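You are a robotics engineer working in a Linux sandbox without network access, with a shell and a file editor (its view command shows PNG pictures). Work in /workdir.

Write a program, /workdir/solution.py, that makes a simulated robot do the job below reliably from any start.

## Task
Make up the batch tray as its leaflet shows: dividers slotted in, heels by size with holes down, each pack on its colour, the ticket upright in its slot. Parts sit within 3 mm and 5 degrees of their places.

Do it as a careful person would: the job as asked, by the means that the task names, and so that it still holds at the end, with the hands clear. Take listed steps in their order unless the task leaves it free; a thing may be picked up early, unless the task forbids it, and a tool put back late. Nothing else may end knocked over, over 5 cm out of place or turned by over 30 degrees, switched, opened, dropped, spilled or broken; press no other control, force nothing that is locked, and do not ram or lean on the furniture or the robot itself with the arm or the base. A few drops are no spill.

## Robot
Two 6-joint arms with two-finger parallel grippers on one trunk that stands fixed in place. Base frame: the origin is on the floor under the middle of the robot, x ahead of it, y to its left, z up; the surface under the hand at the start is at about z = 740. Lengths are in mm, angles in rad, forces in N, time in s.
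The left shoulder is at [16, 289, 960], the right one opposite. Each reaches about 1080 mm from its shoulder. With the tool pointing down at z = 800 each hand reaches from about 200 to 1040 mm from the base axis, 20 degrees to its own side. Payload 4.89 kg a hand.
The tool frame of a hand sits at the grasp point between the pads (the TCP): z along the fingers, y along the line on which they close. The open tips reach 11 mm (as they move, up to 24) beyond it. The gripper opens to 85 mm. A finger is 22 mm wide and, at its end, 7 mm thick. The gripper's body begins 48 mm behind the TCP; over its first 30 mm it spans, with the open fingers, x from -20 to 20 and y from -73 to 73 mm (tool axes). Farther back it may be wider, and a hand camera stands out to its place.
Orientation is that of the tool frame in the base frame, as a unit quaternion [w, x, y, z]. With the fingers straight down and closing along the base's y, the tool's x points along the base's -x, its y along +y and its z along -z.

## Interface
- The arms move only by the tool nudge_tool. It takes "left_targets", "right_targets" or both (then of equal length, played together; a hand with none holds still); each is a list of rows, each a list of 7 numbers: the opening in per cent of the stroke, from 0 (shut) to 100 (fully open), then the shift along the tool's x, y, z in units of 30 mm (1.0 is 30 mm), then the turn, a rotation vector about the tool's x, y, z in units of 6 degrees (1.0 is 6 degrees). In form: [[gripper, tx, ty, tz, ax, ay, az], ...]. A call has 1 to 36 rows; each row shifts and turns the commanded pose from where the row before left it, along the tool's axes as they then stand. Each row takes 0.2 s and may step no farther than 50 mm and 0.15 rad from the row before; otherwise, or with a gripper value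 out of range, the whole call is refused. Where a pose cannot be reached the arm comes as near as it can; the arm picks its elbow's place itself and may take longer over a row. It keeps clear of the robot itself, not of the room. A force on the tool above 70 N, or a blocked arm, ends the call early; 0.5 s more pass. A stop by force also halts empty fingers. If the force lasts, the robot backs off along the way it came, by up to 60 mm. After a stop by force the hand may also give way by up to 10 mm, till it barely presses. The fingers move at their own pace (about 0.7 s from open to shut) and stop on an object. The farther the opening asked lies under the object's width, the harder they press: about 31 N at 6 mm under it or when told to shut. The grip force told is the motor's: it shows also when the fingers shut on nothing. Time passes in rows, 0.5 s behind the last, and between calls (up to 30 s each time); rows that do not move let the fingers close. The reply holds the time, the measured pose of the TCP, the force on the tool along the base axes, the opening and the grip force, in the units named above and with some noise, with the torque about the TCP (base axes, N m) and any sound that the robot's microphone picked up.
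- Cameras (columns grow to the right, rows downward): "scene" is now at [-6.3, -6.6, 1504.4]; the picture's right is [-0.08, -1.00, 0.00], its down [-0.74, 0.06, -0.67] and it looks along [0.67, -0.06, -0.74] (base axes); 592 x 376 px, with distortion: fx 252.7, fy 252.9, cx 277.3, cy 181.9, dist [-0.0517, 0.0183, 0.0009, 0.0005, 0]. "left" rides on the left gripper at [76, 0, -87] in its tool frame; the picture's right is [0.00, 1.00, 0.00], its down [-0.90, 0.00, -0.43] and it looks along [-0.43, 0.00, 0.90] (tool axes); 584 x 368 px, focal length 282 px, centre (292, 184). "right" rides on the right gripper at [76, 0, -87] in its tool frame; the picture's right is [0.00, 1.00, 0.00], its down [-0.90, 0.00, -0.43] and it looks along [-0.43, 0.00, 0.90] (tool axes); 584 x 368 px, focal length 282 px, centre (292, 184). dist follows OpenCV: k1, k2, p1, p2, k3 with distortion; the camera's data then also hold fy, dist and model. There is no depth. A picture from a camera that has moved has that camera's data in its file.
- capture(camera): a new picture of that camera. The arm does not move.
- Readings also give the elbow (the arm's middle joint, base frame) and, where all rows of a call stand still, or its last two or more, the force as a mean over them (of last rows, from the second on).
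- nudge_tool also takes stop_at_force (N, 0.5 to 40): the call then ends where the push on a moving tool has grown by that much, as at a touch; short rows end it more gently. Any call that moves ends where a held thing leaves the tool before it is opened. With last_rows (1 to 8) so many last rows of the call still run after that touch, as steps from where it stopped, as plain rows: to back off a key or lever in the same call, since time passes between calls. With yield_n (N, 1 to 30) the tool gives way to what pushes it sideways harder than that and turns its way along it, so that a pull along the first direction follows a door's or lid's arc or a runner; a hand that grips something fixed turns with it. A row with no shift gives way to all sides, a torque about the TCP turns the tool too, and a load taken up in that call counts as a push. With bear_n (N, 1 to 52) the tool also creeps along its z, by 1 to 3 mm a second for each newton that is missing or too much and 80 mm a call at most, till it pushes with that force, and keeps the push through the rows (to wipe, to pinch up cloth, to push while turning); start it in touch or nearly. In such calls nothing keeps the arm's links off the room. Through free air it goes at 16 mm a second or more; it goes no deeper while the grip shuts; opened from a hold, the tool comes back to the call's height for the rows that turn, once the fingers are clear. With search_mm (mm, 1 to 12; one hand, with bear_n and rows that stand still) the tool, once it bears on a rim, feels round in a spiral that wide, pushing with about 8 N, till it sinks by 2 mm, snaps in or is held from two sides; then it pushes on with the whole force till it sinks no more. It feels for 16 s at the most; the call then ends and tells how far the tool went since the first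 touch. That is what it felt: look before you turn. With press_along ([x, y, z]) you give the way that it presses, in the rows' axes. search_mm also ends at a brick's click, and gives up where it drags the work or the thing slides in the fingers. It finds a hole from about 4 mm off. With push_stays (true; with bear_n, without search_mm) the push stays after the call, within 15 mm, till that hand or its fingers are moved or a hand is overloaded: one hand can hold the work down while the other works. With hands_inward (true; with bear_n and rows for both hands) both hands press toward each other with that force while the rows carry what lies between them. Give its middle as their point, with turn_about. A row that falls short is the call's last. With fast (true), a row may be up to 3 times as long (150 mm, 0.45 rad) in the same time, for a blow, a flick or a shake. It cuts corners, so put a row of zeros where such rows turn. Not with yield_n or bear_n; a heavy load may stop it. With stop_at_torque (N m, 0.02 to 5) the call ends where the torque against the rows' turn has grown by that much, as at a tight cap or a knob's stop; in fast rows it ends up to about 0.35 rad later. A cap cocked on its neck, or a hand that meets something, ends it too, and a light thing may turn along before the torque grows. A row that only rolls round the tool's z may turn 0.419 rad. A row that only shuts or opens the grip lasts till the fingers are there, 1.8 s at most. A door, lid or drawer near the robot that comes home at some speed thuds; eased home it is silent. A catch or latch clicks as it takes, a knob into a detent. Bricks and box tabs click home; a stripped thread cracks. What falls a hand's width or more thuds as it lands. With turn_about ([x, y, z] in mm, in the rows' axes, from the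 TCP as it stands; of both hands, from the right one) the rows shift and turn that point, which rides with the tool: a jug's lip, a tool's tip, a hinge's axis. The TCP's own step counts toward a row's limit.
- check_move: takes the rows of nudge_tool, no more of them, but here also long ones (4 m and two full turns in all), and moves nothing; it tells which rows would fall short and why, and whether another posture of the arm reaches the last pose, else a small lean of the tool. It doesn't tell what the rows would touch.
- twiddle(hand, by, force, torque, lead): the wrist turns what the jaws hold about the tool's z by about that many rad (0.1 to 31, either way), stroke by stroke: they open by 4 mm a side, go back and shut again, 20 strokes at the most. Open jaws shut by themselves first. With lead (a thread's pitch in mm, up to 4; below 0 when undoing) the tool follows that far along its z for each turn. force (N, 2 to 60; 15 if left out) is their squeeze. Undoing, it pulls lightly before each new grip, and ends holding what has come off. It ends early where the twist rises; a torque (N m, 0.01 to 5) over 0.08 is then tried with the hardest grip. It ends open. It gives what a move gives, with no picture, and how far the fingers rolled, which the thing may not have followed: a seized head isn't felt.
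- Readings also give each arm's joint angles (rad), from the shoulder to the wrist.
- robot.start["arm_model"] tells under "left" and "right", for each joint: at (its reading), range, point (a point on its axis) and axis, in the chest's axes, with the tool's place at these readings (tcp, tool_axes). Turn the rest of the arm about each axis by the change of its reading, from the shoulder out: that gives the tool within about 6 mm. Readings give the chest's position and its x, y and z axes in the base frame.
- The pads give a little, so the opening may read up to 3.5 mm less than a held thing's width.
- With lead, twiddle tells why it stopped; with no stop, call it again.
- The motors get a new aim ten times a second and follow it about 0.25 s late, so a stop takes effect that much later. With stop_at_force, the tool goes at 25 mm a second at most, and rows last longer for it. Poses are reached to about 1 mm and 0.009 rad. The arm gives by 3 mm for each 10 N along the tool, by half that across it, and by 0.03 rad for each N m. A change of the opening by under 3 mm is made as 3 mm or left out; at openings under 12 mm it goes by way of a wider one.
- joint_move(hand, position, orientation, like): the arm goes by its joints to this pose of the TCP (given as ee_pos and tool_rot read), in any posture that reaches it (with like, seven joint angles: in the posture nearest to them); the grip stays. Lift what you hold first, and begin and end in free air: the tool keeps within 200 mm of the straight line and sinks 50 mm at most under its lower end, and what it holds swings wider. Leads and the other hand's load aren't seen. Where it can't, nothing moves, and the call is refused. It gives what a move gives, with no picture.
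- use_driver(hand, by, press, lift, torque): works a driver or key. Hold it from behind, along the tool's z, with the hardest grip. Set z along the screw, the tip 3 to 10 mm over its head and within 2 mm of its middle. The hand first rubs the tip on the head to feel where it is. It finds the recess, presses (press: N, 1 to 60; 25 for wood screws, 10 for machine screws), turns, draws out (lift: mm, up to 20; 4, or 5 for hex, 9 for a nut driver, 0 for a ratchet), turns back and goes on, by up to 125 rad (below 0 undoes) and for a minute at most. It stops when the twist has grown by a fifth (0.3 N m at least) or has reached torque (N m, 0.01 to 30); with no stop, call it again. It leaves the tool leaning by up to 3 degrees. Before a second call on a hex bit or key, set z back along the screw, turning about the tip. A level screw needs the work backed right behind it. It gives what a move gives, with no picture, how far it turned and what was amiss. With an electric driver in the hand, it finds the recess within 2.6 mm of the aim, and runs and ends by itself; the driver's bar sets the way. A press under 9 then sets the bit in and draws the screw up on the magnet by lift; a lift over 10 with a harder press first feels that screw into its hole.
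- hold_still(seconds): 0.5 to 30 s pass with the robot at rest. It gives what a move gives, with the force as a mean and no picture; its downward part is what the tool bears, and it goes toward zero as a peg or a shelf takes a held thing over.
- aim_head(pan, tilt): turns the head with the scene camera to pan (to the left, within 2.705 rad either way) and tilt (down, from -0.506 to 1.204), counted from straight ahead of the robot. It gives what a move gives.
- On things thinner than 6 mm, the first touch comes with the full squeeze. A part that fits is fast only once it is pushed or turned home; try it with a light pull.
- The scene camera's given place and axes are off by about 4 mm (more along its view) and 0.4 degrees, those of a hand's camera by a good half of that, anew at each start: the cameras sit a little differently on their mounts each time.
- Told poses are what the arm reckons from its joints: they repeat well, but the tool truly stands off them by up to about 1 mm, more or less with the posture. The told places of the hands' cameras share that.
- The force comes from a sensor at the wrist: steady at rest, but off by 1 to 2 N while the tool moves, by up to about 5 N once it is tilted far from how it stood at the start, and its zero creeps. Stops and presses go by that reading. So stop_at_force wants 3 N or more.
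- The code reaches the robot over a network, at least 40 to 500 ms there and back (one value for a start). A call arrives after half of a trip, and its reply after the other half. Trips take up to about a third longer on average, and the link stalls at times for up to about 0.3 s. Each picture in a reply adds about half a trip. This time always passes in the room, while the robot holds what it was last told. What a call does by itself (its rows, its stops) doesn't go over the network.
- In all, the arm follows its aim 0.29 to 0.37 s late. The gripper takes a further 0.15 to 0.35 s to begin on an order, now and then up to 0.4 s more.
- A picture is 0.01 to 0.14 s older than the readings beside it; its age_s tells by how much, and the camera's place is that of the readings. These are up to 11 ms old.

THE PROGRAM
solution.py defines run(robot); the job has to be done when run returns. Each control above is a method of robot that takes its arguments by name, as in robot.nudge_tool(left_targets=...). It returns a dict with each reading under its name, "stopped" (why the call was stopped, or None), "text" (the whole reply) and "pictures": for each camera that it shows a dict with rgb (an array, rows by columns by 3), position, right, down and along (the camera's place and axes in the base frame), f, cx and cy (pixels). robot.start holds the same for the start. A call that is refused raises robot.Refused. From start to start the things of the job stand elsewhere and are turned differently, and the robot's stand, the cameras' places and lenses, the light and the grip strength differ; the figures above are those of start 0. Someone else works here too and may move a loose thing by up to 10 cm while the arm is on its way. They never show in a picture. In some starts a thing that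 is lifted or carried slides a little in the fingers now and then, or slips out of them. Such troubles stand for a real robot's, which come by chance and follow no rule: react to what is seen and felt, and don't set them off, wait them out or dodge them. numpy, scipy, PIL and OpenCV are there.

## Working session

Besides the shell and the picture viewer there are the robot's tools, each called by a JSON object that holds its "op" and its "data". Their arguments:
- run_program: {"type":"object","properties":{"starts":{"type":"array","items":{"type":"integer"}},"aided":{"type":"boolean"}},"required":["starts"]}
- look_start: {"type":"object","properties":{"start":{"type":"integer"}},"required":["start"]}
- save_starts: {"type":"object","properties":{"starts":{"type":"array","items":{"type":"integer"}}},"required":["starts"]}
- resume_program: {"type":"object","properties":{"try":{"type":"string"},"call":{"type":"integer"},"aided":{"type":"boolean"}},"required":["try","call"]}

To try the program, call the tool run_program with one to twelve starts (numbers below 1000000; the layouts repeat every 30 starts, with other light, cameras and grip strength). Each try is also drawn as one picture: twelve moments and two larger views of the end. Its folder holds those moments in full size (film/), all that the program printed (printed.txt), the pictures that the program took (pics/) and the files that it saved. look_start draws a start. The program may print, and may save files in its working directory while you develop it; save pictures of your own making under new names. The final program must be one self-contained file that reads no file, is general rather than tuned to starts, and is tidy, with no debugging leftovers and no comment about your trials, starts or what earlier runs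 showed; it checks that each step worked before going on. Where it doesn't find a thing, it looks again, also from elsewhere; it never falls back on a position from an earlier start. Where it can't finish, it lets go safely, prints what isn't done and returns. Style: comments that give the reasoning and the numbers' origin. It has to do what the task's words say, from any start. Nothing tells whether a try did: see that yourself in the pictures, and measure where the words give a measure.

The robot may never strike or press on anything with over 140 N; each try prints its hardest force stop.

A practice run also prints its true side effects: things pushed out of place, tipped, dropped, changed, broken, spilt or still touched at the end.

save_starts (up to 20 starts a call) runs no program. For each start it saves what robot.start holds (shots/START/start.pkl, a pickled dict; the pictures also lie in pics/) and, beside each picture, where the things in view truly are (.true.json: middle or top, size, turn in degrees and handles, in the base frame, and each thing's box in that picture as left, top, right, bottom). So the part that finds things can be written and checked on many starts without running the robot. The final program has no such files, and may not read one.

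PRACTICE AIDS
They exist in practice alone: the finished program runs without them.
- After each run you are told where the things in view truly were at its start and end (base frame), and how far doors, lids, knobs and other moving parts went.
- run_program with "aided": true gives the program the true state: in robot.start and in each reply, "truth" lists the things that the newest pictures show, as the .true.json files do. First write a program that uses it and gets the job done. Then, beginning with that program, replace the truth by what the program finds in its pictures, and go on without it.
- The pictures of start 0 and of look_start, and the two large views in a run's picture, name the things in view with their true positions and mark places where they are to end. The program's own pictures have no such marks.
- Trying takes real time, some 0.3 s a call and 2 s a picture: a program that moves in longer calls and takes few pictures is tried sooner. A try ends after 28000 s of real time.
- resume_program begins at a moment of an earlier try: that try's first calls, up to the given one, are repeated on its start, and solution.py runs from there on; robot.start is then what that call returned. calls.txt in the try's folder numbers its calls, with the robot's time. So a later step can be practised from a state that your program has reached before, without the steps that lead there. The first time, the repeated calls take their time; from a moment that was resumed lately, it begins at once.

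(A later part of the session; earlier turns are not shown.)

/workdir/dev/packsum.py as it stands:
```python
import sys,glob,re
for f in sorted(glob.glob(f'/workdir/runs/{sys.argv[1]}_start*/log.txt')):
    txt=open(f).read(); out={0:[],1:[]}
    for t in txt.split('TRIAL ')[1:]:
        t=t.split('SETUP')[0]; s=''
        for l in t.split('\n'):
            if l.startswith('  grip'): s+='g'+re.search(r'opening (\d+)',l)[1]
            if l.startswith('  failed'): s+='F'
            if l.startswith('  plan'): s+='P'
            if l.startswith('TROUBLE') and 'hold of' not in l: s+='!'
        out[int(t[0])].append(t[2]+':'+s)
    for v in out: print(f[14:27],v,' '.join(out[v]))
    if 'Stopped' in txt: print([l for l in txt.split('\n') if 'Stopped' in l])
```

```bash
cd /workdir && sed -n 1,340p src/7_job.py
```

```text
# -------------------------------------------------------------------------------------- job

WORK_AREA = ((750.0, 0.0), (400.0, 660.0))      # middle and half size of the bench within reach
TRAVEL = BENCH + 140.0      # an empty hand at this height is over everything on the bench
PARKED = {hand: flat(450, 520 * SIDE[hand], 1100) @ DOWN for hand in HANDS}
# Of the 3 mm and 5 degrees allowed, 1 mm and 1 degree are kept for the error of sight. A part is
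# put closer than that, so that the last inspection does not fail it for a second error of sight.
STILL_GOOD, NEAR_ENOUGH = (2.0, 4 * DEG), (1.6, 2.8 * DEG)
# A slot holds a plate to about a millimetre. Sight, which goes by the plate's top, only has to tell that it is in.
IN_ITS_SLOT = (2.4, 4 * DEG)
TRAY_SEEN = 0.45    # its model agrees by 0.9, in a glare by 0.6, and where it is not by 0.2
MOST_TRIES = 24     # moves of one part; a fallen ticket alone takes some eight


class Job:
    def __init__(self, robot):
        self.arms, self.scene = Arms(robot), None
        self.tray_lost = False
        self.undone = None      # the steps still to do, once the parts have been found

    # ---- getting about

    @staticmethod
    def overhead(hand, pose):
        return drawn_in(hand, raised(pose, max(0.0, TRAVEL - pose[2, 3])))

    def travel(self, hand, goal):
        """Take an empty hand to goal, over the top of everything."""
        way = [self.overhead(hand, self.arms.aim[hand]), self.overhead(hand, goal), goal]
        if self.arms.move(hand, *way) or np.linalg.norm(self.arms.pose(hand)[:3, 3] - goal[:3, 3]) > 10:
            raise Trouble(f"the {hand} hand did not get where it should")

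    def park(self, hand):
        if np.linalg.norm(self.arms.aim[hand][:3, 3] - PARKED[hand][:3, 3]) > 10:
            self.travel(hand, PARKED[hand])

    def feel(self, hand, goal, force=4.0, slow=8.0):
        """Go to goal with a stop at touch, the last slow mm at 5 mm a second. Returns the way left."""
        left = goal[:3, 3] - self.arms.aim[hand][:3, 3]
        near = frame(-slow * left / max(np.linalg.norm(left), slow)) @ goal
        way = path(hand, self.arms.aim[hand], near, 4.0, 0.03) + path(hand, near, goal, 1.0, 0.01)
        self.arms.play({hand: way}, stop_at_force=force)
        return float(np.linalg.norm(goal[:3, 3] - self.arms.pose(hand)[:3, 3]))

    def withdraw(self, hand):
        """Draw the fingers back along themselves, and open them wide once they are out of the cells."""
        tool = self.arms.aim[hand]
        self.arms.move(hand, tool @ frame((0, 0, -24)), step=8.0)
        self.arms.opening[hand] = STROKE
        self.arms.move(hand, tool @ frame((0, 0, -34)), hovering(tool))

    # ---- looking

    def overview(self, shift=0.0):
        """Six pictures from 430 mm up that take in the bench; shift moves them for a second opinion."""
        views = []
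        for x, y, yaw, pitch in ((740, 250, 0, 27), (840, 480, -90, 10), (545, 370, 0, 12)):
            goals = {hand: camera_at((x - abs(shift) / 2, (y + shift) * SIDE[hand], 1170), yaw * SIDE[hand] * DEG, pitch * DEG)
                     for hand in HANDS}
            if min(self.arms.aim[hand][2, 3] for hand in HANDS) < 1000:      # under the leaflets' tops
                for hand in HANDS:
                    self.park(hand)
            self.arms.move_both(goals)
            views += [self.arms.view(hand) for hand in HANDS]
        return views

    def look_round(self, point, reach, turn=0):
        """Pictures of a point from three sides, by the empty hand that gets there and sees best."""
        poses = {hand: [] for hand in HANDS if not self.arms.load[hand]}
        for hand, side in itertools.product(poses, (-1, 0, 1)):
            # The bench's far corners can only be seen from farther off.
            options = [(abs(swing - 75) / 10 + (slant - 22) / 4 + farther / 10,
                        camera_on(point, reach + farther, (side * swing + turn) * DEG, slant * DEG))
                       for swing in (75, 50, 25) for slant, farther in ((22, 0), (32, 0), (42, 0), (48, 120))]
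            poses[hand] += by_price(option for option in options if Posture(hand, option[1]).possible())[:1]
        hand = min(poses, key=lambda hand: sum(price + 3 * self.arms.spill[hand] - 100 for price, _ in poses[hand])
                   - SIDE[hand] * point[1] / 1000)
        if not poses[hand]:
            raise Trouble("a place to look at is out of reach")
        self.park(OTHER[hand])
        self.arms.opening[hand] = STROKE
        views = []
        for _, pose in poses[hand]:
            self.travel(hand, pose)
            views.append(self.arms.view(hand))
        return views

    @staticmethod
    def sweep_for_tray(views, model, centre, half):
        sweep = Sweep(views, centre, half, np.hypot(*INSIDE), cell=4.0)
        found = sweep.likeliest(model, frame((0, 0, BENCH)), np.arange(0, 360, 4) * DEG, count=4, most_points=400)
        return best_fit(views, model, found, reaches=(10, 8, 5, 3, 2, 1), least=0.1)

    def set_up(self):
        """Find the tray, correct both cameras' mounts on its prints and find the parts."""
        model = tray_model()
        for shift in (0, -70, 70):
            views, close = self.overview(shift), []
            _, tray = self.sweep_for_tray(views, model, *WORK_AREA)
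            for hand in ("right", "left"):
                self.park(OTHER[hand])
                # Turned and slanted differently, so that a mount's shifts and turns can be told apart.
                for yaw, slant in ((-80, 20), (0, 25), (80, 5)):
                    pose = camera_on(tray[:3, 3], 275, yaw * DEG * SIDE[hand], slant * DEG)
                    if Posture(hand, pose).possible():
                        self.travel(hand, pose)
                        close.append(self.arms.view(hand))
            tray, mounts = calibrate(close, views, model, tray)
            scores = [agreement([view], model, tray) for view in close]
            log('tray', show(tray), mounts, np.array(scores)); _pickle.dump((tray, mounts), open('cal.pickle', 'wb'))  #DEV
            if len(scores) >= 4 and min(scores) > TRAY_SEEN:
                self.scene, self.arms.mount = Scene(tray), mounts
                return self.take_stock(views, close)
        raise Trouble("the tray was not found")

    def take_stock(self, views, close):
        scene, rack = self.scene, Model()
        for name, y in RACK:
            rack.join(DIVIDERS[name].upright, flat(0, y, 0))
        found = Sweep(views + close, *WORK_AREA, 210, cell=3.0).likeliest(
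            rack, frame((0, 0, BENCH + DIVIDERS["long"].rest)), np.arange(0, 360, 2) * DEG, count=5, most_points=250)
        score, pose = best_fit(views + close, rack, found, reaches=(8, 5, 3, 2, 1))
        log('rack', score, show(pose))  #DEV
        if score > 0.5:
            scene.rack = raised(pose, BENCH - pose[2, 3])
            for name, y in RACK[::-1]:
                part = next(part for part in scene.parts if part.kind is DIVIDERS[name] and part.pose is None)
                scene.settle(part, pose @ flat(0, y, 0))
        sweep = Sweep(views + close, *WORK_AREA, max(kind.half_length for kind in PACKS) + 8)
        for part in scene.parts:
            if part.kind.family != "divider":
                score, pose = scene.find_upright(part, sweep)
                log(' ', part.kind, round(score, 2), show(pose)[[0, 1, 5]] if score else None)  #DEV
                # From so far up, a drawing on a leaflet can pass for a part, so doubtful ones get a closer look.
                if score > SURE + 0.1:
                    scene.settle(part, pose)
                elif score:
                    part.lose(pose[:3, 3])
        for part in scene.parts:
            if part.pose is None:
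                self.find(part)
        tray = apply(scene.tray, corners((-168, 168), (-125, 140), (0, RIM)))
        rack = [] if scene.rack is None else [apply(scene.rack, corners((-107, 107), (-55, 55), (0, 15)))]
        scene.surroundings = Surroundings(views, [tray] + rack + [apply(part.pose, part.kind.body) for part in scene.parts])

    def follow_tray(self, views):
        """Correct the tray's place on pictures that show some of it. Returns False if it is not where it was."""
        scene, turn = self.scene, 0.003 * len(views) ** 2
        score, tray = fit(views, scene.tray_model(), scene.tray, (3, 3, 0, 0, 0, turn), (8, 5, 5, 3, 2, 1), least=0.02)
        log('  tray', round(score, 2), showd(scene.tray, tray)[[0, 1, 5]])  #DEV
        self.tray_lost = score < TRAY_SEEN
        if not self.tray_lost:
            # Dividers are easy to find but have half a millimetre of play, so prints and ribs have the last word.
            scene.move_tray(fit(views, scene.tray_model(dividers=False), tray, (0.5, 0.5, 0, 0, 0, turn), (2, 1, 1))[1])
            log('  fine', showd(tray, scene.tray)[[0, 1, 5]])  #DEV
        return not self.tray_lost

    def find_tray(self):
        scene = self.scene
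        for turn in (0, 20, -20):
            views = self.look_round(scene.tray[:3, 3], 360, turn)
            score, tray = self.sweep_for_tray(views, scene.tray_model(), scene.tray[:2, 3], 130)
            if score > TRAY_SEEN:
                scene.move_tray(tray)
                if self.follow_tray(views):
                    return views
        raise Trouble("the tray is no longer to be seen")

    def sight(self, part, views, centre, half):
        sweep = Sweep(views, centre, half, part.kind.half_length + 45, cell=2.0 if np.max(half) < 200 else 3.0)
        upright = self.scene.find_upright(part, sweep)
        log('  upright', part.kind, round(upright[0], 2), show(upright[1]) if upright[0] else None)  #DEV
        if upright[0] > CERTAIN or self.undone is None:     # before the first step, nothing has fallen
            return upright
        tumbled = self.scene.find_tumbled(part, sweep)
        log('  tumbled', round(tumbled[0], 2), show(tumbled[1]) if tumbled[0] else None)  #DEV
        # With three more ways to move, a tumbled model always fits a little better, also to a part that lies level.
        if upright[0] >= 0.94 * tumbled[0] or upright[0] > LIKELY and np.abs(
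                apply(upright[1], part.kind.body) - apply(tumbled[1], part.kind.body)).max() < 5:
            return max(upright[0], tumbled[0]), upright[1]
        return tumbled

    def find(self, part):
        """Look for a part round where it was last, and then all over the bench."""
        kind, near, doubtful = part.kind, part.near, []
        dump(self, part)  #DEV
        for shift in (0, -70, 70, None):
            if near is not None:
                point = np.r_[near[:2], BENCH + 20]
                # Far enough off to take in the part after a move or a fall of 130 mm.
                score, pose = self.sight(part, self.look_round(point, 260 + 0.7 * kind.half_length, (shift or 0) / 5), point[:2], 130)
                if score > SURE:
                    log('  found', true_error(self.arms, kind, pose))  #DEV
                    return self.scene.settle(part, pose)
                part.ruled_out.append(point)
                doubtful += [(score, pose)] * (score > LIKELY)
            if shift is not None:
                score, pose = self.sight(part, self.overview(shift), *WORK_AREA)
                near = (pose @ kind.middle)[:3, 3] if score else None
        if not doubtful:
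            raise Trouble(f"the {kind} was not found")
        # Nothing on the bench fits better, and it is looked at once more before it is taken.
        return self.scene.settle(part, by_score(doubtful)[0][1])

    def measure(self, part, views, expected):
        """Measure a part on close pictures. Returns False if it is not about there."""
        kind, starts = part.kind, [expected]
        if not is_level(expected):
            spread = (1, 1, 1, 0.02, 0.005, 0.005)
        elif not kind.faces:
            # A pack fits almost as well when slid along its own arc, so the fit starts from several places.
            spread = LYING
            starts = [expected @ flat(x, 0, 0, yaw * DEG) for x in (0, -5, 5) for yaw in (0, -4, 4)]
        elif kind is TICKET and len(views) > 1:
            spread = STANDING
        else:
            # A plate is seen edge on, and only the rack gives its notches a plain background to tell its place along.
            spread = (0 if kind is TICKET or self.scene.over_tray(expected) else 2, 30, 0, 0, 0, 0.02)
            starts = [expected @ flat(0, y, 0) for y in (0, -2, 2)]     # or one of its edges may be taken for the other
        model = kind.model(expected).among(self.scene.relief(without=part))
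        score, pose = best_fit(views, model, starts, spread=spread, least=0.15)
        log('  look', round(score, 2), showd(expected, pose)[[0, 1, 5]], true_error(self.arms, kind, pose))  #DEV
        if score < LIKELY or spread is STANDING and not stands_yellow(views, pose):
            part.lose((expected @ kind.middle)[:3, 3])
        else:
            part.pose = kind.straightened(pose) if spread is STANDING else pose
        return part.pose is not None

    def check(self, part, hand, expected):
        """Measure a part, and the tray with it, on a picture from right over it."""
        kind, view = part.kind, self.arms.view(hand)
        if not self.measure(part, [view], expected):
            raise Trouble(f"the {kind} is not where it should be")
        pose = part.pose
        if self.scene.over_tray(pose):
            before = self.scene.tray
            self.follow_tray([view])
            if kind.faces and is_level(pose):       # its place along is not seen, but it goes with the tray
                pose = pose @ frame(((inverse(pose) @ self.scene.tray @ inverse(before) @ pose)[0, 3], 0, 0))
        self.scene.settle(part, pose)

    def inspect(self):
        """Measure all that is in the tray once more, since a later step may have touched an earlier one's part."""
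        views = self.look_round(self.scene.tray[:3, 3], 300)
        if not self.follow_tray(views):
            views = self.find_tray()
        for part in self.scene.contents():
            self.measure(part, views, part.pose)

    # ---- taking a part

    def hover_over(self, part, plan):
        """Bring the hand over a part and look once more. Returns the tool's pose for the grasp."""
        self.park(OTHER[plan.hand])
        self.arms.opening[plan.hand] = STROKE
        self.travel(plan.hand, hovering(part.pose @ plan.grasp.take))
        expected, missed, part.missed = part.pose, part.missed, None
        try:
            self.check(part, plan.hand, expected)
        except Trouble:
            if missed is None or distance(missed, expected) > 2:
                part.missed = expected
                raise
            # It was missed from here before, and then seen in this very place from three sides.
            self.scene.settle(part, expected)
        return part.pose @ plan.grasp.take

    def approach(self, hand, tool, opening):
        """Set the fingers, which takes three rows, and go down to 40 mm before tool."""
        self.arms.opening[hand] = opening
        self.arms.move(hand, *3 * [hovering(tool)], tool @ frame((0, 0, -40)))

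    def seize(self, part, plan):
        """Grip a part where it lies. Returns its pose."""
        arms, hand, grasp, kind = self.arms, plan.hand, plan.grasp, part.kind
        planned, planner = part.pose @ grasp.take, Planner(self.scene, part)
        tool = self.hover_over(part, plan)
        pose, opening = part.pose, Planner(self.scene, part).opening(grasp, tool)
        if opening is None and within(planned, tool, NEAR_ENOUGH):      # a tight place, where the touch has to decide
            opening = planner.opening(grasp, planned)
        if opening is None:
            raise Trouble(f"there is no room for the fingers at the {kind}")
        self.approach(hand, tool, opening)
        part.lose((pose @ kind.middle)[:3, 3])
        left = self.feel(hand, tool)
        if left > 3 or not arms.shut_on(hand, grasp.width):
            log('  failed', left, arms.width(hand), arms.reading[hand + '_ft_force'])  #DEV
            part.shunned.append(tool)
            arms.grip(hand, opening)
            self.withdraw(hand)
            raise Trouble(f"the fingers did not get hold of the {kind}")
        log('  grip', arms.width(hand), 'of', round(grasp.width, 1), 'opening', round(opening), arms.reading[hand + '_ft_force'])  #DEV
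        return pose

    def take(self, part, plan):
        self.seize(part, plan)
        part.slides, tool = 0, self.arms.aim[plan.hand]
        # Straight up, but the ticket has to leave its stand along its own upright.
        way_out = (tool @ inverse(plan.grasp.hold))[:3, 2] if part.kind is TICKET else np.array([0, 0, 1])
        self.arms.move(plan.hand, frame(20 * way_out) @ tool, step=6.0)

    def carry(self, part, hand, grasp, end):
        """Carry a part to the tool pose end, no higher than what is in the way asks for."""
        start, relief, surroundings = self.arms.aim[hand], self.scene.relief(), self.scene.surroundings
        body = apply(inverse(grasp.hold), part.kind.body)
        whole = np.r_[body, hand_points(round(grasp.width))[::5]]
        level = raised(start, max(0.0, end[2, 3] - start[2, 3]))
        way = [level] + path(hand, level, end, 10.0, 0.035)
        # Whatever the pictures leave in doubt at either end has been dared already.
        dared = max(surroundings.doubt(pose, whole) for pose in (start, end))
        lifts = [max(clearance(part.kind) + relief.lift_needed(pose, whole),
                     next((lift for lift in range(0, 90, 15) if surroundings.doubt(raised(pose, lift), whole) <= dared), 90))
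                 for pose in way]
        way = [drawn_in(hand, raised(pose, lift)) for pose, lift in zip(way, ndimage.maximum_filter1d(lifts, 7))]
        log('  carry lifts', np.round(ndimage.maximum_filter1d(lifts, 7)[::3]).astype(int))  #DEV
        if self.arms.move(hand, *way[:-1:3], way[-1], step=33.0, turn=0.11):
            raise Trouble(f"the {part.kind} was held up on its way")

    def hand_over(self, part, relay):
        arms, first, second = self.arms, relay.hand, relay.onward
        self.carry(part, first, relay.grasp, relay.goal @ relay.grasp.hold)
        tool = arms.pose(first) @ inverse(relay.grasp.hold) @ second.grasp.hold
        arms.opening[second.hand] = 30.0
        self.travel(second.hand, tool @ frame((0, 0, -100)))
        arms.move(second.hand, tool @ frame((0, 0, -30)))
        met = self.feel(second.hand, tool) > 3
        log('  relay', met, showd(tool, arms.pose(second.hand)))  #DEV
        if met or not arms.shut_on(second.hand, second.grasp.width):
            arms.grip(second.hand, 30.0)
            self.withdraw(second.hand)
            raise Trouble(f"the {part.kind} could not be handed over")
        arms.let_go(first, 12.0)
        self.withdraw(first)
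        self.park(first)

    # ---- putting it down

    def slot_in(self, hand, kind, hold, seat):
        """Bring a plate part way into its slot. Returns its seat as corrected by touch, or None if it does not go in.
```

```bash
cd /workdir && sed -n 340,680p src/7_job.py
```

```text
        """Bring a plate part way into its slot. Returns its seat as corrected by touch, or None if it does not go in.

        It has about a millimetre of play along itself. So one end goes in first, short of its wall, and
        is pushed up to it; the other end then swings down about the place where it touches.
        """
        arms, half, depth = self.arms, kind.half_length, BENCH + RIM - seat[2, 3]
        # A divider's end must stay between its ribs. Its other end stays over the rim even if it has swung in the fingers.
        short, over, inside, rise = (6.0, 20.0, 9.0, 14.0) if kind is TICKET else (2.2, 12.0, 16.0, 30.0)
        slope = rise / (2 * half)

        def tilted(way, back, inside, slope):
            end = frame((way * (half - back), 0, depth), (0, way * slope, 0))
            return seat @ end @ frame((-way * half, 0, -inside)) @ hold

        way = min((1, -1), key=lambda way: Posture(hand, tilted(way, short, -over, slope)).stretch)
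        arms.move(hand, tilted(way, short, -over, slope), step=6.0, turn=0.03)
        left = self.feel(hand, tilted(way, short, inside, slope))
        log('  end in', round(left, 1), arms.reading[hand + '_ft_force'])  #DEV
        # The ticket's slot is a funnel, where it may rub; on the rim it would have stopped the whole way short.
        if left > (inside - 2 if kind is TICKET else 4):
            return None
        inside -= left if left > 2 else 0
        arms.move(hand, tilted(way, -short, inside, slope), step=0.6, stop_at_force=3)
        wall = way * offset(tilted(way, 0, inside, slope) @ inverse(hold), arms.aim[hand] @ inverse(hold))[0]
        log('  at wall', bool(arms.reading['stopped']), round(wall, 1), arms.reading[hand + '_ft_force'])  #DEV
        seat = seat @ frame((way * (wall - (2.0 if kind is TICKET else 0.7)), 0, 0))
        arms.move(hand, tilted(way, 0, inside, 0), step=1.5, turn=0.015, stop_at_force=8)
        log('  level', bool(arms.reading['stopped']), arms.reading[hand + '_ft_force'], arms.reading[hand + '_ft_torque'])  #DEV
        return seat

    def lower(self, part, plan):
        """Carry a held part to its goal and down. Returns its pose, or None if it does not get there."""
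        arms, scene, hand, grasp, kind = self.arms, self.scene, plan.hand, plan.grasp, part.kind
        goal = plan.goal
        self.carry(part, hand, grasp, raised(goal, BENCH + RIM + clearance(kind) - goal[2, 3]) @ grasp.hold)
        if scene.over_tray(goal):
            place, view = inverse(scene.tray) @ goal, arms.view(hand)
            view.hide(apply(arms.pose(hand) @ inverse(grasp.hold), kind.body), margin=8)
            log('  held', true_error(arms, kind, arms.pose(hand) @ inverse(grasp.hold)))  #DEV
            if not self.follow_tray([view]):
                return None
            goal = scene.tray @ place
        tool = goal @ grasp.hold
        if kind.faces and any(within(scene.tray @ place, goal, NEAR_ENOUGH) for place in PLACES[kind]):
            seat = self.slot_in(hand, kind, grasp.hold, goal)
            tool = None if seat is None else seat @ grasp.hold
        else:
            arms.move(hand, raised(tool, arms.aim[hand][2, 3] - tool[2, 3]), step=10.0)
        if tool is None:
            arrived = False
        elif kind.family in ("heel", "pack"):
            fall = Planner(scene, part).fall(grasp, tool)
            # A heel that falls the last few millimetres lands a fifth of that toward its heavy back.
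            drift = goal[:3, 0] * fall / 5 * (kind.family == "heel")
            left = self.feel(hand, frame(-drift) @ raised(tool, fall))
            log('  down: fall', round(fall, 1), 'left', round(left, 1))  #DEV
            arrived = left + fall < 13      # it may have sunk in the fingers, but on a divider it would stop 22 mm up
        else:
            left = self.feel(hand, raised(tool, -8), force=6, slow=12) - 8      # it may have slid up in the fingers
            log('  seated', round(left, 1), arms.reading[hand + '_ft_force'])  #DEV
            # A divider may catch part way down. The ticket may have sunk in the fingers, but outside its slot it would stop 16 mm up.
            arrived = left < (10 if kind is TICKET else 2.5) or not scene.over_tray(goal)
        if arrived:
            return goal
        arms.move(hand, raised(arms.aim[hand], RIM), step=6.0)
        return None

    def deliver(self, part, plan):
        """Put a held part down. One that does not go in has slid in the fingers: it is put aside to be gripped anew."""
        scene, place = self.scene, inverse(self.scene.tray) @ plan.goal

        def lower_at(goals):
            other = Planner(scene, part).onward(plan.hand, plan.grasp, goals)
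            return self.lower(part, other) if other else None

        pose = self.lower(part, plan)
        if pose is None and self.tray_lost:
            self.find_tray()
            pose = lower_at([(0, scene.tray @ place)])
        went_in = pose is not None
        if not went_in:
            print(f"The {part.kind} did not go in.")
            aside = [(20 + distance(spot, plan.goal) / 50, spot) for spot in scene.resting_places(part)]
            aside += [] if part.home is None else [(0, part.home)]
            pose = lower_at(aside + [(200, scene.tray @ place)])        # or, with nowhere else to go, once more
            if pose is None:
                raise Trouble(f"the {part.kind} could not be put down")
        self.arms.let_go(plan.hand, RELEASE if part.kind.family in ("heel", "pack") else 14.0)
        self.withdraw(plan.hand)
        if went_in and is_level(pose):
            self.check(part, plan.hand, pose)
        else:
            part.lose((pose @ part.kind.middle)[:3, 3])

    def drag(self, part, plan, place):
        """Slide a part under the finger tips, which press on it lightly."""
        arms, hand = self.arms, plan.hand
        tool = self.hover_over(part, plan)
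        self.approach(hand, tool, plan.grasp.width)
        # A touch 5 mm early is on some other thing, which must not be dragged along.
        if self.feel(hand, raised(tool, 14), slow=1) > 3 or self.feel(hand, raised(tool, -4), force=3.0) > 4 + 5:
            part.shunned.append(tool)
            part.lose(part.pose[:3, 3])
            self.withdraw(hand)
            raise Trouble(f"the fingers met something over the {part.kind}")
        start = arms.aim[hand]
        end = self.scene.tray @ place @ inverse(part.pose) @ start
        pace, push = 1, 4
        if part.kind is CARD and is_level(part.pose):
            # It has far to go. A faster hand needs a harder push to stay in touch, and then gives way by 2 mm.
            pace, push, way = 4, 10, end[:3, 3] - start[:3, 3]
            end = frame(2 * way / max(np.linalg.norm(way), 1)) @ end
        arms.move(hand, *pace * [start], start, end, end, step=2.0 * pace, turn=0.03 * pace,
                  bear_n=push, press_along=(-start[2, :3]).tolist())
        log('  slide:', showd(end, arms.pose(hand)), arms.reading[hand + '_ft_force'])  #DEV
        arms.move(hand, raised(arms.aim[hand], 10), step=4.0)

    def shift(self, part, plan, place):
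        """Slide a pack between the fingers: first at its present height, so that an end comes off a divider."""
        arms, hand, middle = self.arms, plan.hand, part.kind.middle
        pose, goal = self.seize(part, plan), self.scene.tray @ place
        now, then = (pose @ middle)[:3, 3], (goal @ middle)[:3, 3]
        over = flat(*then[:2], now[2] + 1, yaw_of(goal) - yaw_of(pose)) @ frame(-now) @ pose
        arms.move(hand, raised(arms.aim[hand], 1), over @ plan.grasp.hold, step=2.0, turn=0.03, stop_at_force=10)
        self.feel(hand, goal @ plan.grasp.hold)
        log('  slide:', arms.reading[hand + '_ft_force'])  #DEV
        arms.let_go(hand, RELEASE)

    def slide(self, part, plan):
        place, part.slides = inverse(self.scene.tray) @ plan.goal, part.slides + 1
        (self.shift if part.kind.family == "pack" else self.drag)(part, plan, place)
        self.withdraw(plan.hand)
        self.check(part, plan.hand, self.scene.tray @ place)

    # ---- a ticket that has fallen on its face

    def scooping_place(self, card, goals):
        """The best place at the edge that the robot confirms, since the hand comes in low and near the trunk."""
        for hand in HANDS:
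            self.park(hand)
        for place, onward in itertools.islice(CardPlanner(self.scene, card).scoops(goals), 60):
            start = hovering(raised(scooping(place, onward.grasp), -SCOOP_DROP))
            if self.arms.reaches(onward.hand, self.overhead(onward.hand, start), start, scooping(place, onward.grasp)):
                return place, onward
        raise Trouble("there is no place to take the fallen ticket")

    def scoop(self, card, plan):
        """Reach under the ticket's overhanging top, tip it up and grip it."""
        arms, hand = self.arms, plan.hand
        tool = scooping(card.pose, plan.grasp)
        low = raised(tool, -SCOOP_DROP)
        self.park(OTHER[hand])
        self.travel(hand, hovering(low))
        self.approach(hand, low, SCOOP_OPENING)
        there = self.feel(hand, low) < 2
        log('  under', there, showd(low, arms.pose(hand)))  #DEV
        if there:
            arms.move(hand, tool, step=4.0)
        if not (there and arms.shut_on(hand, plan.grasp.width)):
            arms.grip(hand, SCOOP_OPENING)
            self.withdraw(hand)
            raise Trouble("the fingers did not get under the ticket")
        arms.move(hand, raised(tool, 20), step=6.0)

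    def shove(self, card, plan):
        """Push a ticket that lies aslant by its edge. The finger tips would only skid on its slope."""
        hand, tool = plan.hand, self.hover_over(card, plan)
        card.shunned.append(tool)       # so that a push that does nothing is not tried twice
        self.approach(hand, tool, 0)
        if self.feel(hand, tool, force=3.0) < 3:
            self.arms.move(hand, plan.goal @ plan.grasp.hold, step=3.0, stop_at_force=4)
        log('  shove', showd(plan.goal @ plan.grasp.hold, self.arms.pose(hand)), self.arms.reading[hand + '_ft_force'])  #DEV

    def rescue(self, part, goals):
        """It cannot be pinched off the bench. So slide by slide it goes part way over the front edge, to be taken by its faces."""
        card = Part(CARD)
        card.pose, card.shunned = part.pose @ flat(0, 0, 0, np.pi * (part.pose[2, 1] < 0)) @ inverse(TICKET_ON_CARD), part.shunned
        part.lose(card.pose[:3, 3])
        # On the bench its corners come out up to 3 mm off; the lowest thing for it to rest on is 8 mm high.
        height = apply(card.pose, CARD.body)[:, 2].max() - BENCH
        level = height < 6
        part.slides += not level
        if level:
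            card.pose = flat(*card.pose[:2, 3], BENCH, yaw_of(card.pose))
        # Off the stand's foot it is slid, and off anything higher it is pushed; every third try goes the other way.
        if not level and (height > 17) == bool(part.slides % 3) and (plan := CardPlanner(self.scene, card).shove()):
            log('  leg shove', plan.hand, round(plan.price, 1), show(card.pose), '->', show(plan.goal))  #DEV
            self.shove(card, plan)
        else:
            place, onward = self.scooping_place(card, goals)
            log('  rescue at', show(place), onward.hand, onward.price, show(onward.grasp.hold))  #DEV
            if place is card.pose:
                self.scoop(card, onward)
                self.deliver(part, onward)
                return
            plan = CardPlanner(self.scene, card).toward(place, 230 if level else 48)
            if not plan:
                raise Trouble("the fallen ticket cannot be slid toward the bench's edge")
            log('  leg', plan.hand, round(plan.price, 1), show(card.pose), '->', show(plan.goal))  #DEV
            self.drag(card, plan, inverse(self.scene.tray) @ plan.goal)
            part.lose(0.6 * plan.goal[:3, 3] + 0.4 * card.pose[:3, 3])     # it may have stayed behind the fingers
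        self.withdraw(plan.hand)
        self.tray_lost = True       # the ticket can push it along with less force than a stop can be set to

    # ---- the steps

    def advance(self, part, places):
        """Do whatever brings a part nearer to one of its places."""
        kind, planner = part.kind, Planner(self.scene, part)
        dump(self, part)  #DEV
        # A plate's second place is the other way round, and has to be clearly easier to be worth the half turn.
        goals = [(3 * index, self.scene.tray @ place) for index, place in enumerate(places)]
        goal = goals[0][1]
        log(f'{kind} t={self.arms.reading["clock"]} at', show(part.pose), 'off', showd(goal, part.pose))  #DEV
        in_its_cell = distance(part.pose, goal) < 25 and abs(wrap(yaw_of(part.pose) - yaw_of(goal))) < 50 * DEG
        slides = kind.family == "pack" or kind.family == "heel" and is_level(part.pose)
        slide = planner.slide(goal) if slides and in_its_cell else None
        # A slide is the gentler correction; where three have not done it, the part is lifted out again.
        if slide and part.slides < 3:
            return self.slide(part, slide)
        plan = planner.move(goals)
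        if not plan or plan.price > 30:
            stopovers = [(price + 10, place) for price, place in planner.stopovers(goals)]
            options = [plan, planner.move(stopovers)]
            if kind.family == "divider" and kind.model(part.pose) is not kind.upright:
                home = [] if part.home is None else [(20, part.home)]
                options.append(planner.relay(goals + home + stopovers))
            plan = min(filter(None, options), key=lambda plan: plan.price, default=None)
        if not plan and kind is TICKET and kind.model(part.pose) is not kind.upright:
            return self.rescue(part, goals)
        if not plan and not kind.faces and kind.model(part.pose) is kind.upright and (slide := slide or planner.make_room()):
            log('  make room', showd(part.pose, slide.goal))  #DEV
            return self.slide(part, slide)
        if not plan and kind.all_round:
            plan = planner.righting()
        if not plan:
            part.lose((part.pose @ kind.middle)[:3, 3])
            raise Cornered(f"there is no way to take the {kind}")
        log(f'  plan {type(plan).__name__} {plan.hand} price {plan.price:.1f} grasp {plan.grasp.price:.1f} to', show(inverse(self.scene.tray) @ plan.goal)[[0, 1, 2, 5]])  #DEV
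        self.take(part, plan)
        if isinstance(plan, Relay):
            self.hand_over(part, plan)
            plan = plan.onward
        self.deliver(part, plan)

    def set_down(self, hand):
        """After trouble: lower whatever a hand still holds until it touches, and let go. Returns where."""
        if self.arms.load[hand]:
            with contextlib.suppress(Dropped):
                self.feel(hand, raised(self.arms.aim[hand], BENCH - self.arms.aim[hand][2, 3]))
            point = self.arms.pose(hand)[:3, 3]
            self.arms.let_go(hand, 8.0)
            self.withdraw(hand)
            return point
        return None

    def in_place(self, part, places, limits):
        limits = IN_ITS_SLOT if part.kind.faces else limits
        return part.pose is not None and any(within(self.scene.tray @ place, part.pose, limits) for place in places)

    def bring(self, part, places):
        """Work at a part until it is seen in one of places, which are given in the tray's frame."""
        for attempt in range(MOST_TRIES + 1):
            if self.tray_lost:
                self.find_tray()
            if part.pose is None:
                self.find(part)
            if self.in_place(part, places, NEAR_ENOUGH if attempt < 4 else STILL_GOOD):
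                log('  DONE', part.kind, showd(self.scene.tray @ places[0], part.pose)[[0, 1, 5]])  #DEV
                return
            if attempt < MOST_TRIES:
                try:
                    self.advance(part, places)
                except Trouble as trouble:
                    print(f"Trying again, as {trouble}.")
                    log('TROUBLE', trouble)  #DEV
                    for point in [getattr(trouble, "point", None)] + [self.set_down(hand) for hand in HANDS]:
                        if point is not None:
                            part.lose(point)
                    # The leaflet leaves the order of two like parts free, and the other may be what is in the way.
                    for twin, its_places in self.undone[1:2] if isinstance(trouble, Cornered) else ():
                        if twin.kind is part.kind and twin is not part:
                            self.bring(twin, its_places)
        raise Trouble(f"the {part.kind} would not go into its place")

    def steps(self):
        """The leaflet's order: each part with its places. A plate that is the same at both ends has two."""
        steps = []
        for kind, places in PLACES.items():
            parts = [part for part in self.scene.parts if part.kind is kind]
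            if kind.family == "heel":       # either heel of a pair may go into either cell
                def price(part, place):
                    plan = Planner(self.scene, part).move([(0, self.scene.tray @ place)])
                    return plan.price if plan else 100
                parts = min(parts, parts[::-1], key=lambda parts: sum(map(price, parts, places)))
            share = len(places) // len(parts)
            steps += [(part, places[share * index:share * (index + 1)]) for index, part in enumerate(parts)]
        return steps

    def work(self):
        self.set_up()
        steps = self.steps()
        self.undone = list(steps)
        for _ in range(3):
            while self.undone:
                self.bring(*self.undone[0])
                self.undone.pop(0)
            self.inspect()
            self.undone = [step for step in steps if not self.in_place(*step, STILL_GOOD)]
            log('FINAL', [str(part.kind) for part, _ in self.undone], np.array([min(np.linalg.norm(offset(self.scene.tray @ place, part.pose)[:3]) for place in places) for part, places in steps if part.pose is not None]).round(1))  #DEV
            if not self.undone:
                return
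        raise Trouble("the last inspection keeps finding parts out of place")

    def clear_hands(self):
        for hand in HANDS:
            with contextlib.suppress(Trouble):
                self.set_down(hand)
            with contextlib.suppress(Trouble):
                self.park(hand)


def within(place, pose, limits):
    miss = offset(place, pose)
    return np.linalg.norm(miss[:3]) < limits[0] and np.linalg.norm(miss[3:]) < limits[1]


def run(robot):
    job = Job(robot)
    try:
        job.work()
        print("The tray is made up, and every part was seen in its place.")
    except Exception as trouble:        # whatever it is, the hands still have to let go and come clear
        undone = "everything" if job.undone is None else ", ".join(str(part.kind) for part, _ in job.undone)
        print(f"Stopped, as {trouble}. Not done: {undone or 'the last inspection'}.")
        log('FAILED', trouble, __import__('traceback').format_exc())  #DEV
    job.clear_hands()
    log('END', job.arms.reading['clock'])  #DEV
```

```bash
cd /workdir && cat dev/packfix.py; python3 dev/packsum.py 065 | head -90; cat build.sh
```

```text
# ---- experiment: displace the packs in their cells again and again, and correct them with either kind of grasp
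_grasps=grasps
VAR=[0]
@functools.cache
def _shifted(kind,lifting):
    return [Grasp(g.price,g.hold,g.hold,g.width,g.gap+1.1) for g in _grasps(kind,lifting)]
def grasps(kind,lifting=True):
    return _shifted(kind,lifting) if VAR[0] and kind.family=='pack' else _grasps(kind,lifting)
def _work(self):
    self.set_up()
    steps=[s for s in self.steps() if s[0].kind.family in('divider','pack')]
    self.undone=list(steps)
    for s in steps: self.bring(*s)
    rng=np.random.default_rng(int(self.scene.tray[0,3]))
    for trial in range(4):
        for part,places in steps[4:]:
            d=flat(rng.choice([-1,1])*rng.uniform(1.5,3),rng.uniform(0.5,2.5),0,rng.uniform(-2,2)*DEG)
            for v in (0,1):
                VAR[0]=1; part.slides=0; part.shunned=[]
                log('SETUP')
                plan=Planner(self.scene,part).slide(self.scene.tray@places[0])
                try: self.slide(part,plan._replace(goal=plan.goal@d))
                except Trouble: pass
                VAR[0]=v; part.slides=0; part.shunned=[]
                log('TRIAL',v,part.kind)
                self.bring(part,places)
                T=self.arms.robot.truth
                tr=[t for t in T if 'tray' in t['name']]; p=[t for t in T if part.kind.name in t['name']]
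                if tr and p:
                    F=flat(*tr[0]['centre'][:2],0,tr[0]['yaw']*DEG)@frame((0,-7,0))
                    log('RESULT',v,part.kind,showd(F@places[0],flat(*p[0]['centre'][:2],6,p[0]['yaw']*DEG))[[0,1,5]])
Job.work=_work
065_start3030 0 r:g45 w:g46g45g46Pg44 g:g41 r:g45 w:g46!g48 g:g41 r:g41 w:g50!g48 g:g49g48 r:g41g47 w:g46!g45 g:g41
065_start3030 1 r:g43 w:g48!g46 g:g43 r:g43 w:g48!g46 g:g46 r:g43!g43g50Pg43 w:g48!g50 g:g43 r:g46 w:g43g43g43 g:
065_start3035 0 r:g41g45g44 w:g46!g48 g:g49g44 r:g41g45 w:g42!g52 g: r:g41 w:Fg46g44 g:g41 r:g41g47 w:g42g44 g:
065_start3035 1 r:g43g46g46Pg50 w:g48!g43 g:g43 r: w:g43 g: r:g43 w:g44!g47 g:g43g47 r:g47 w:g48g50 g:
065_start3039 0 r:g48g48 w:g41 g:g46 r:g41!g50g48Pg47g52g48 w:g46g48 g:g44 r:g42g52 w:g41 g:g41 r:g45g48 w:g46!g48 g:g41g41
065_start3039 1 r: w:g48!g46g43 g: r:g43!g52g54 w:g43 g:g47 r:g46g46 w:g43 g:g43 r:g47g50g46Pg50 w:g43 g:g43
#!/bin/bash
# dev build by default; "final" strips the development lines
cd /workdir
if [ "$1" = final ]; then cat src/[1-9]*.py | grep -v '#DEV$' > solution.py; else cat src/[1-9]*.py dev/log.py > solution.py; fi
python3 -m py_compile solution.py && wc -l solution.py
```

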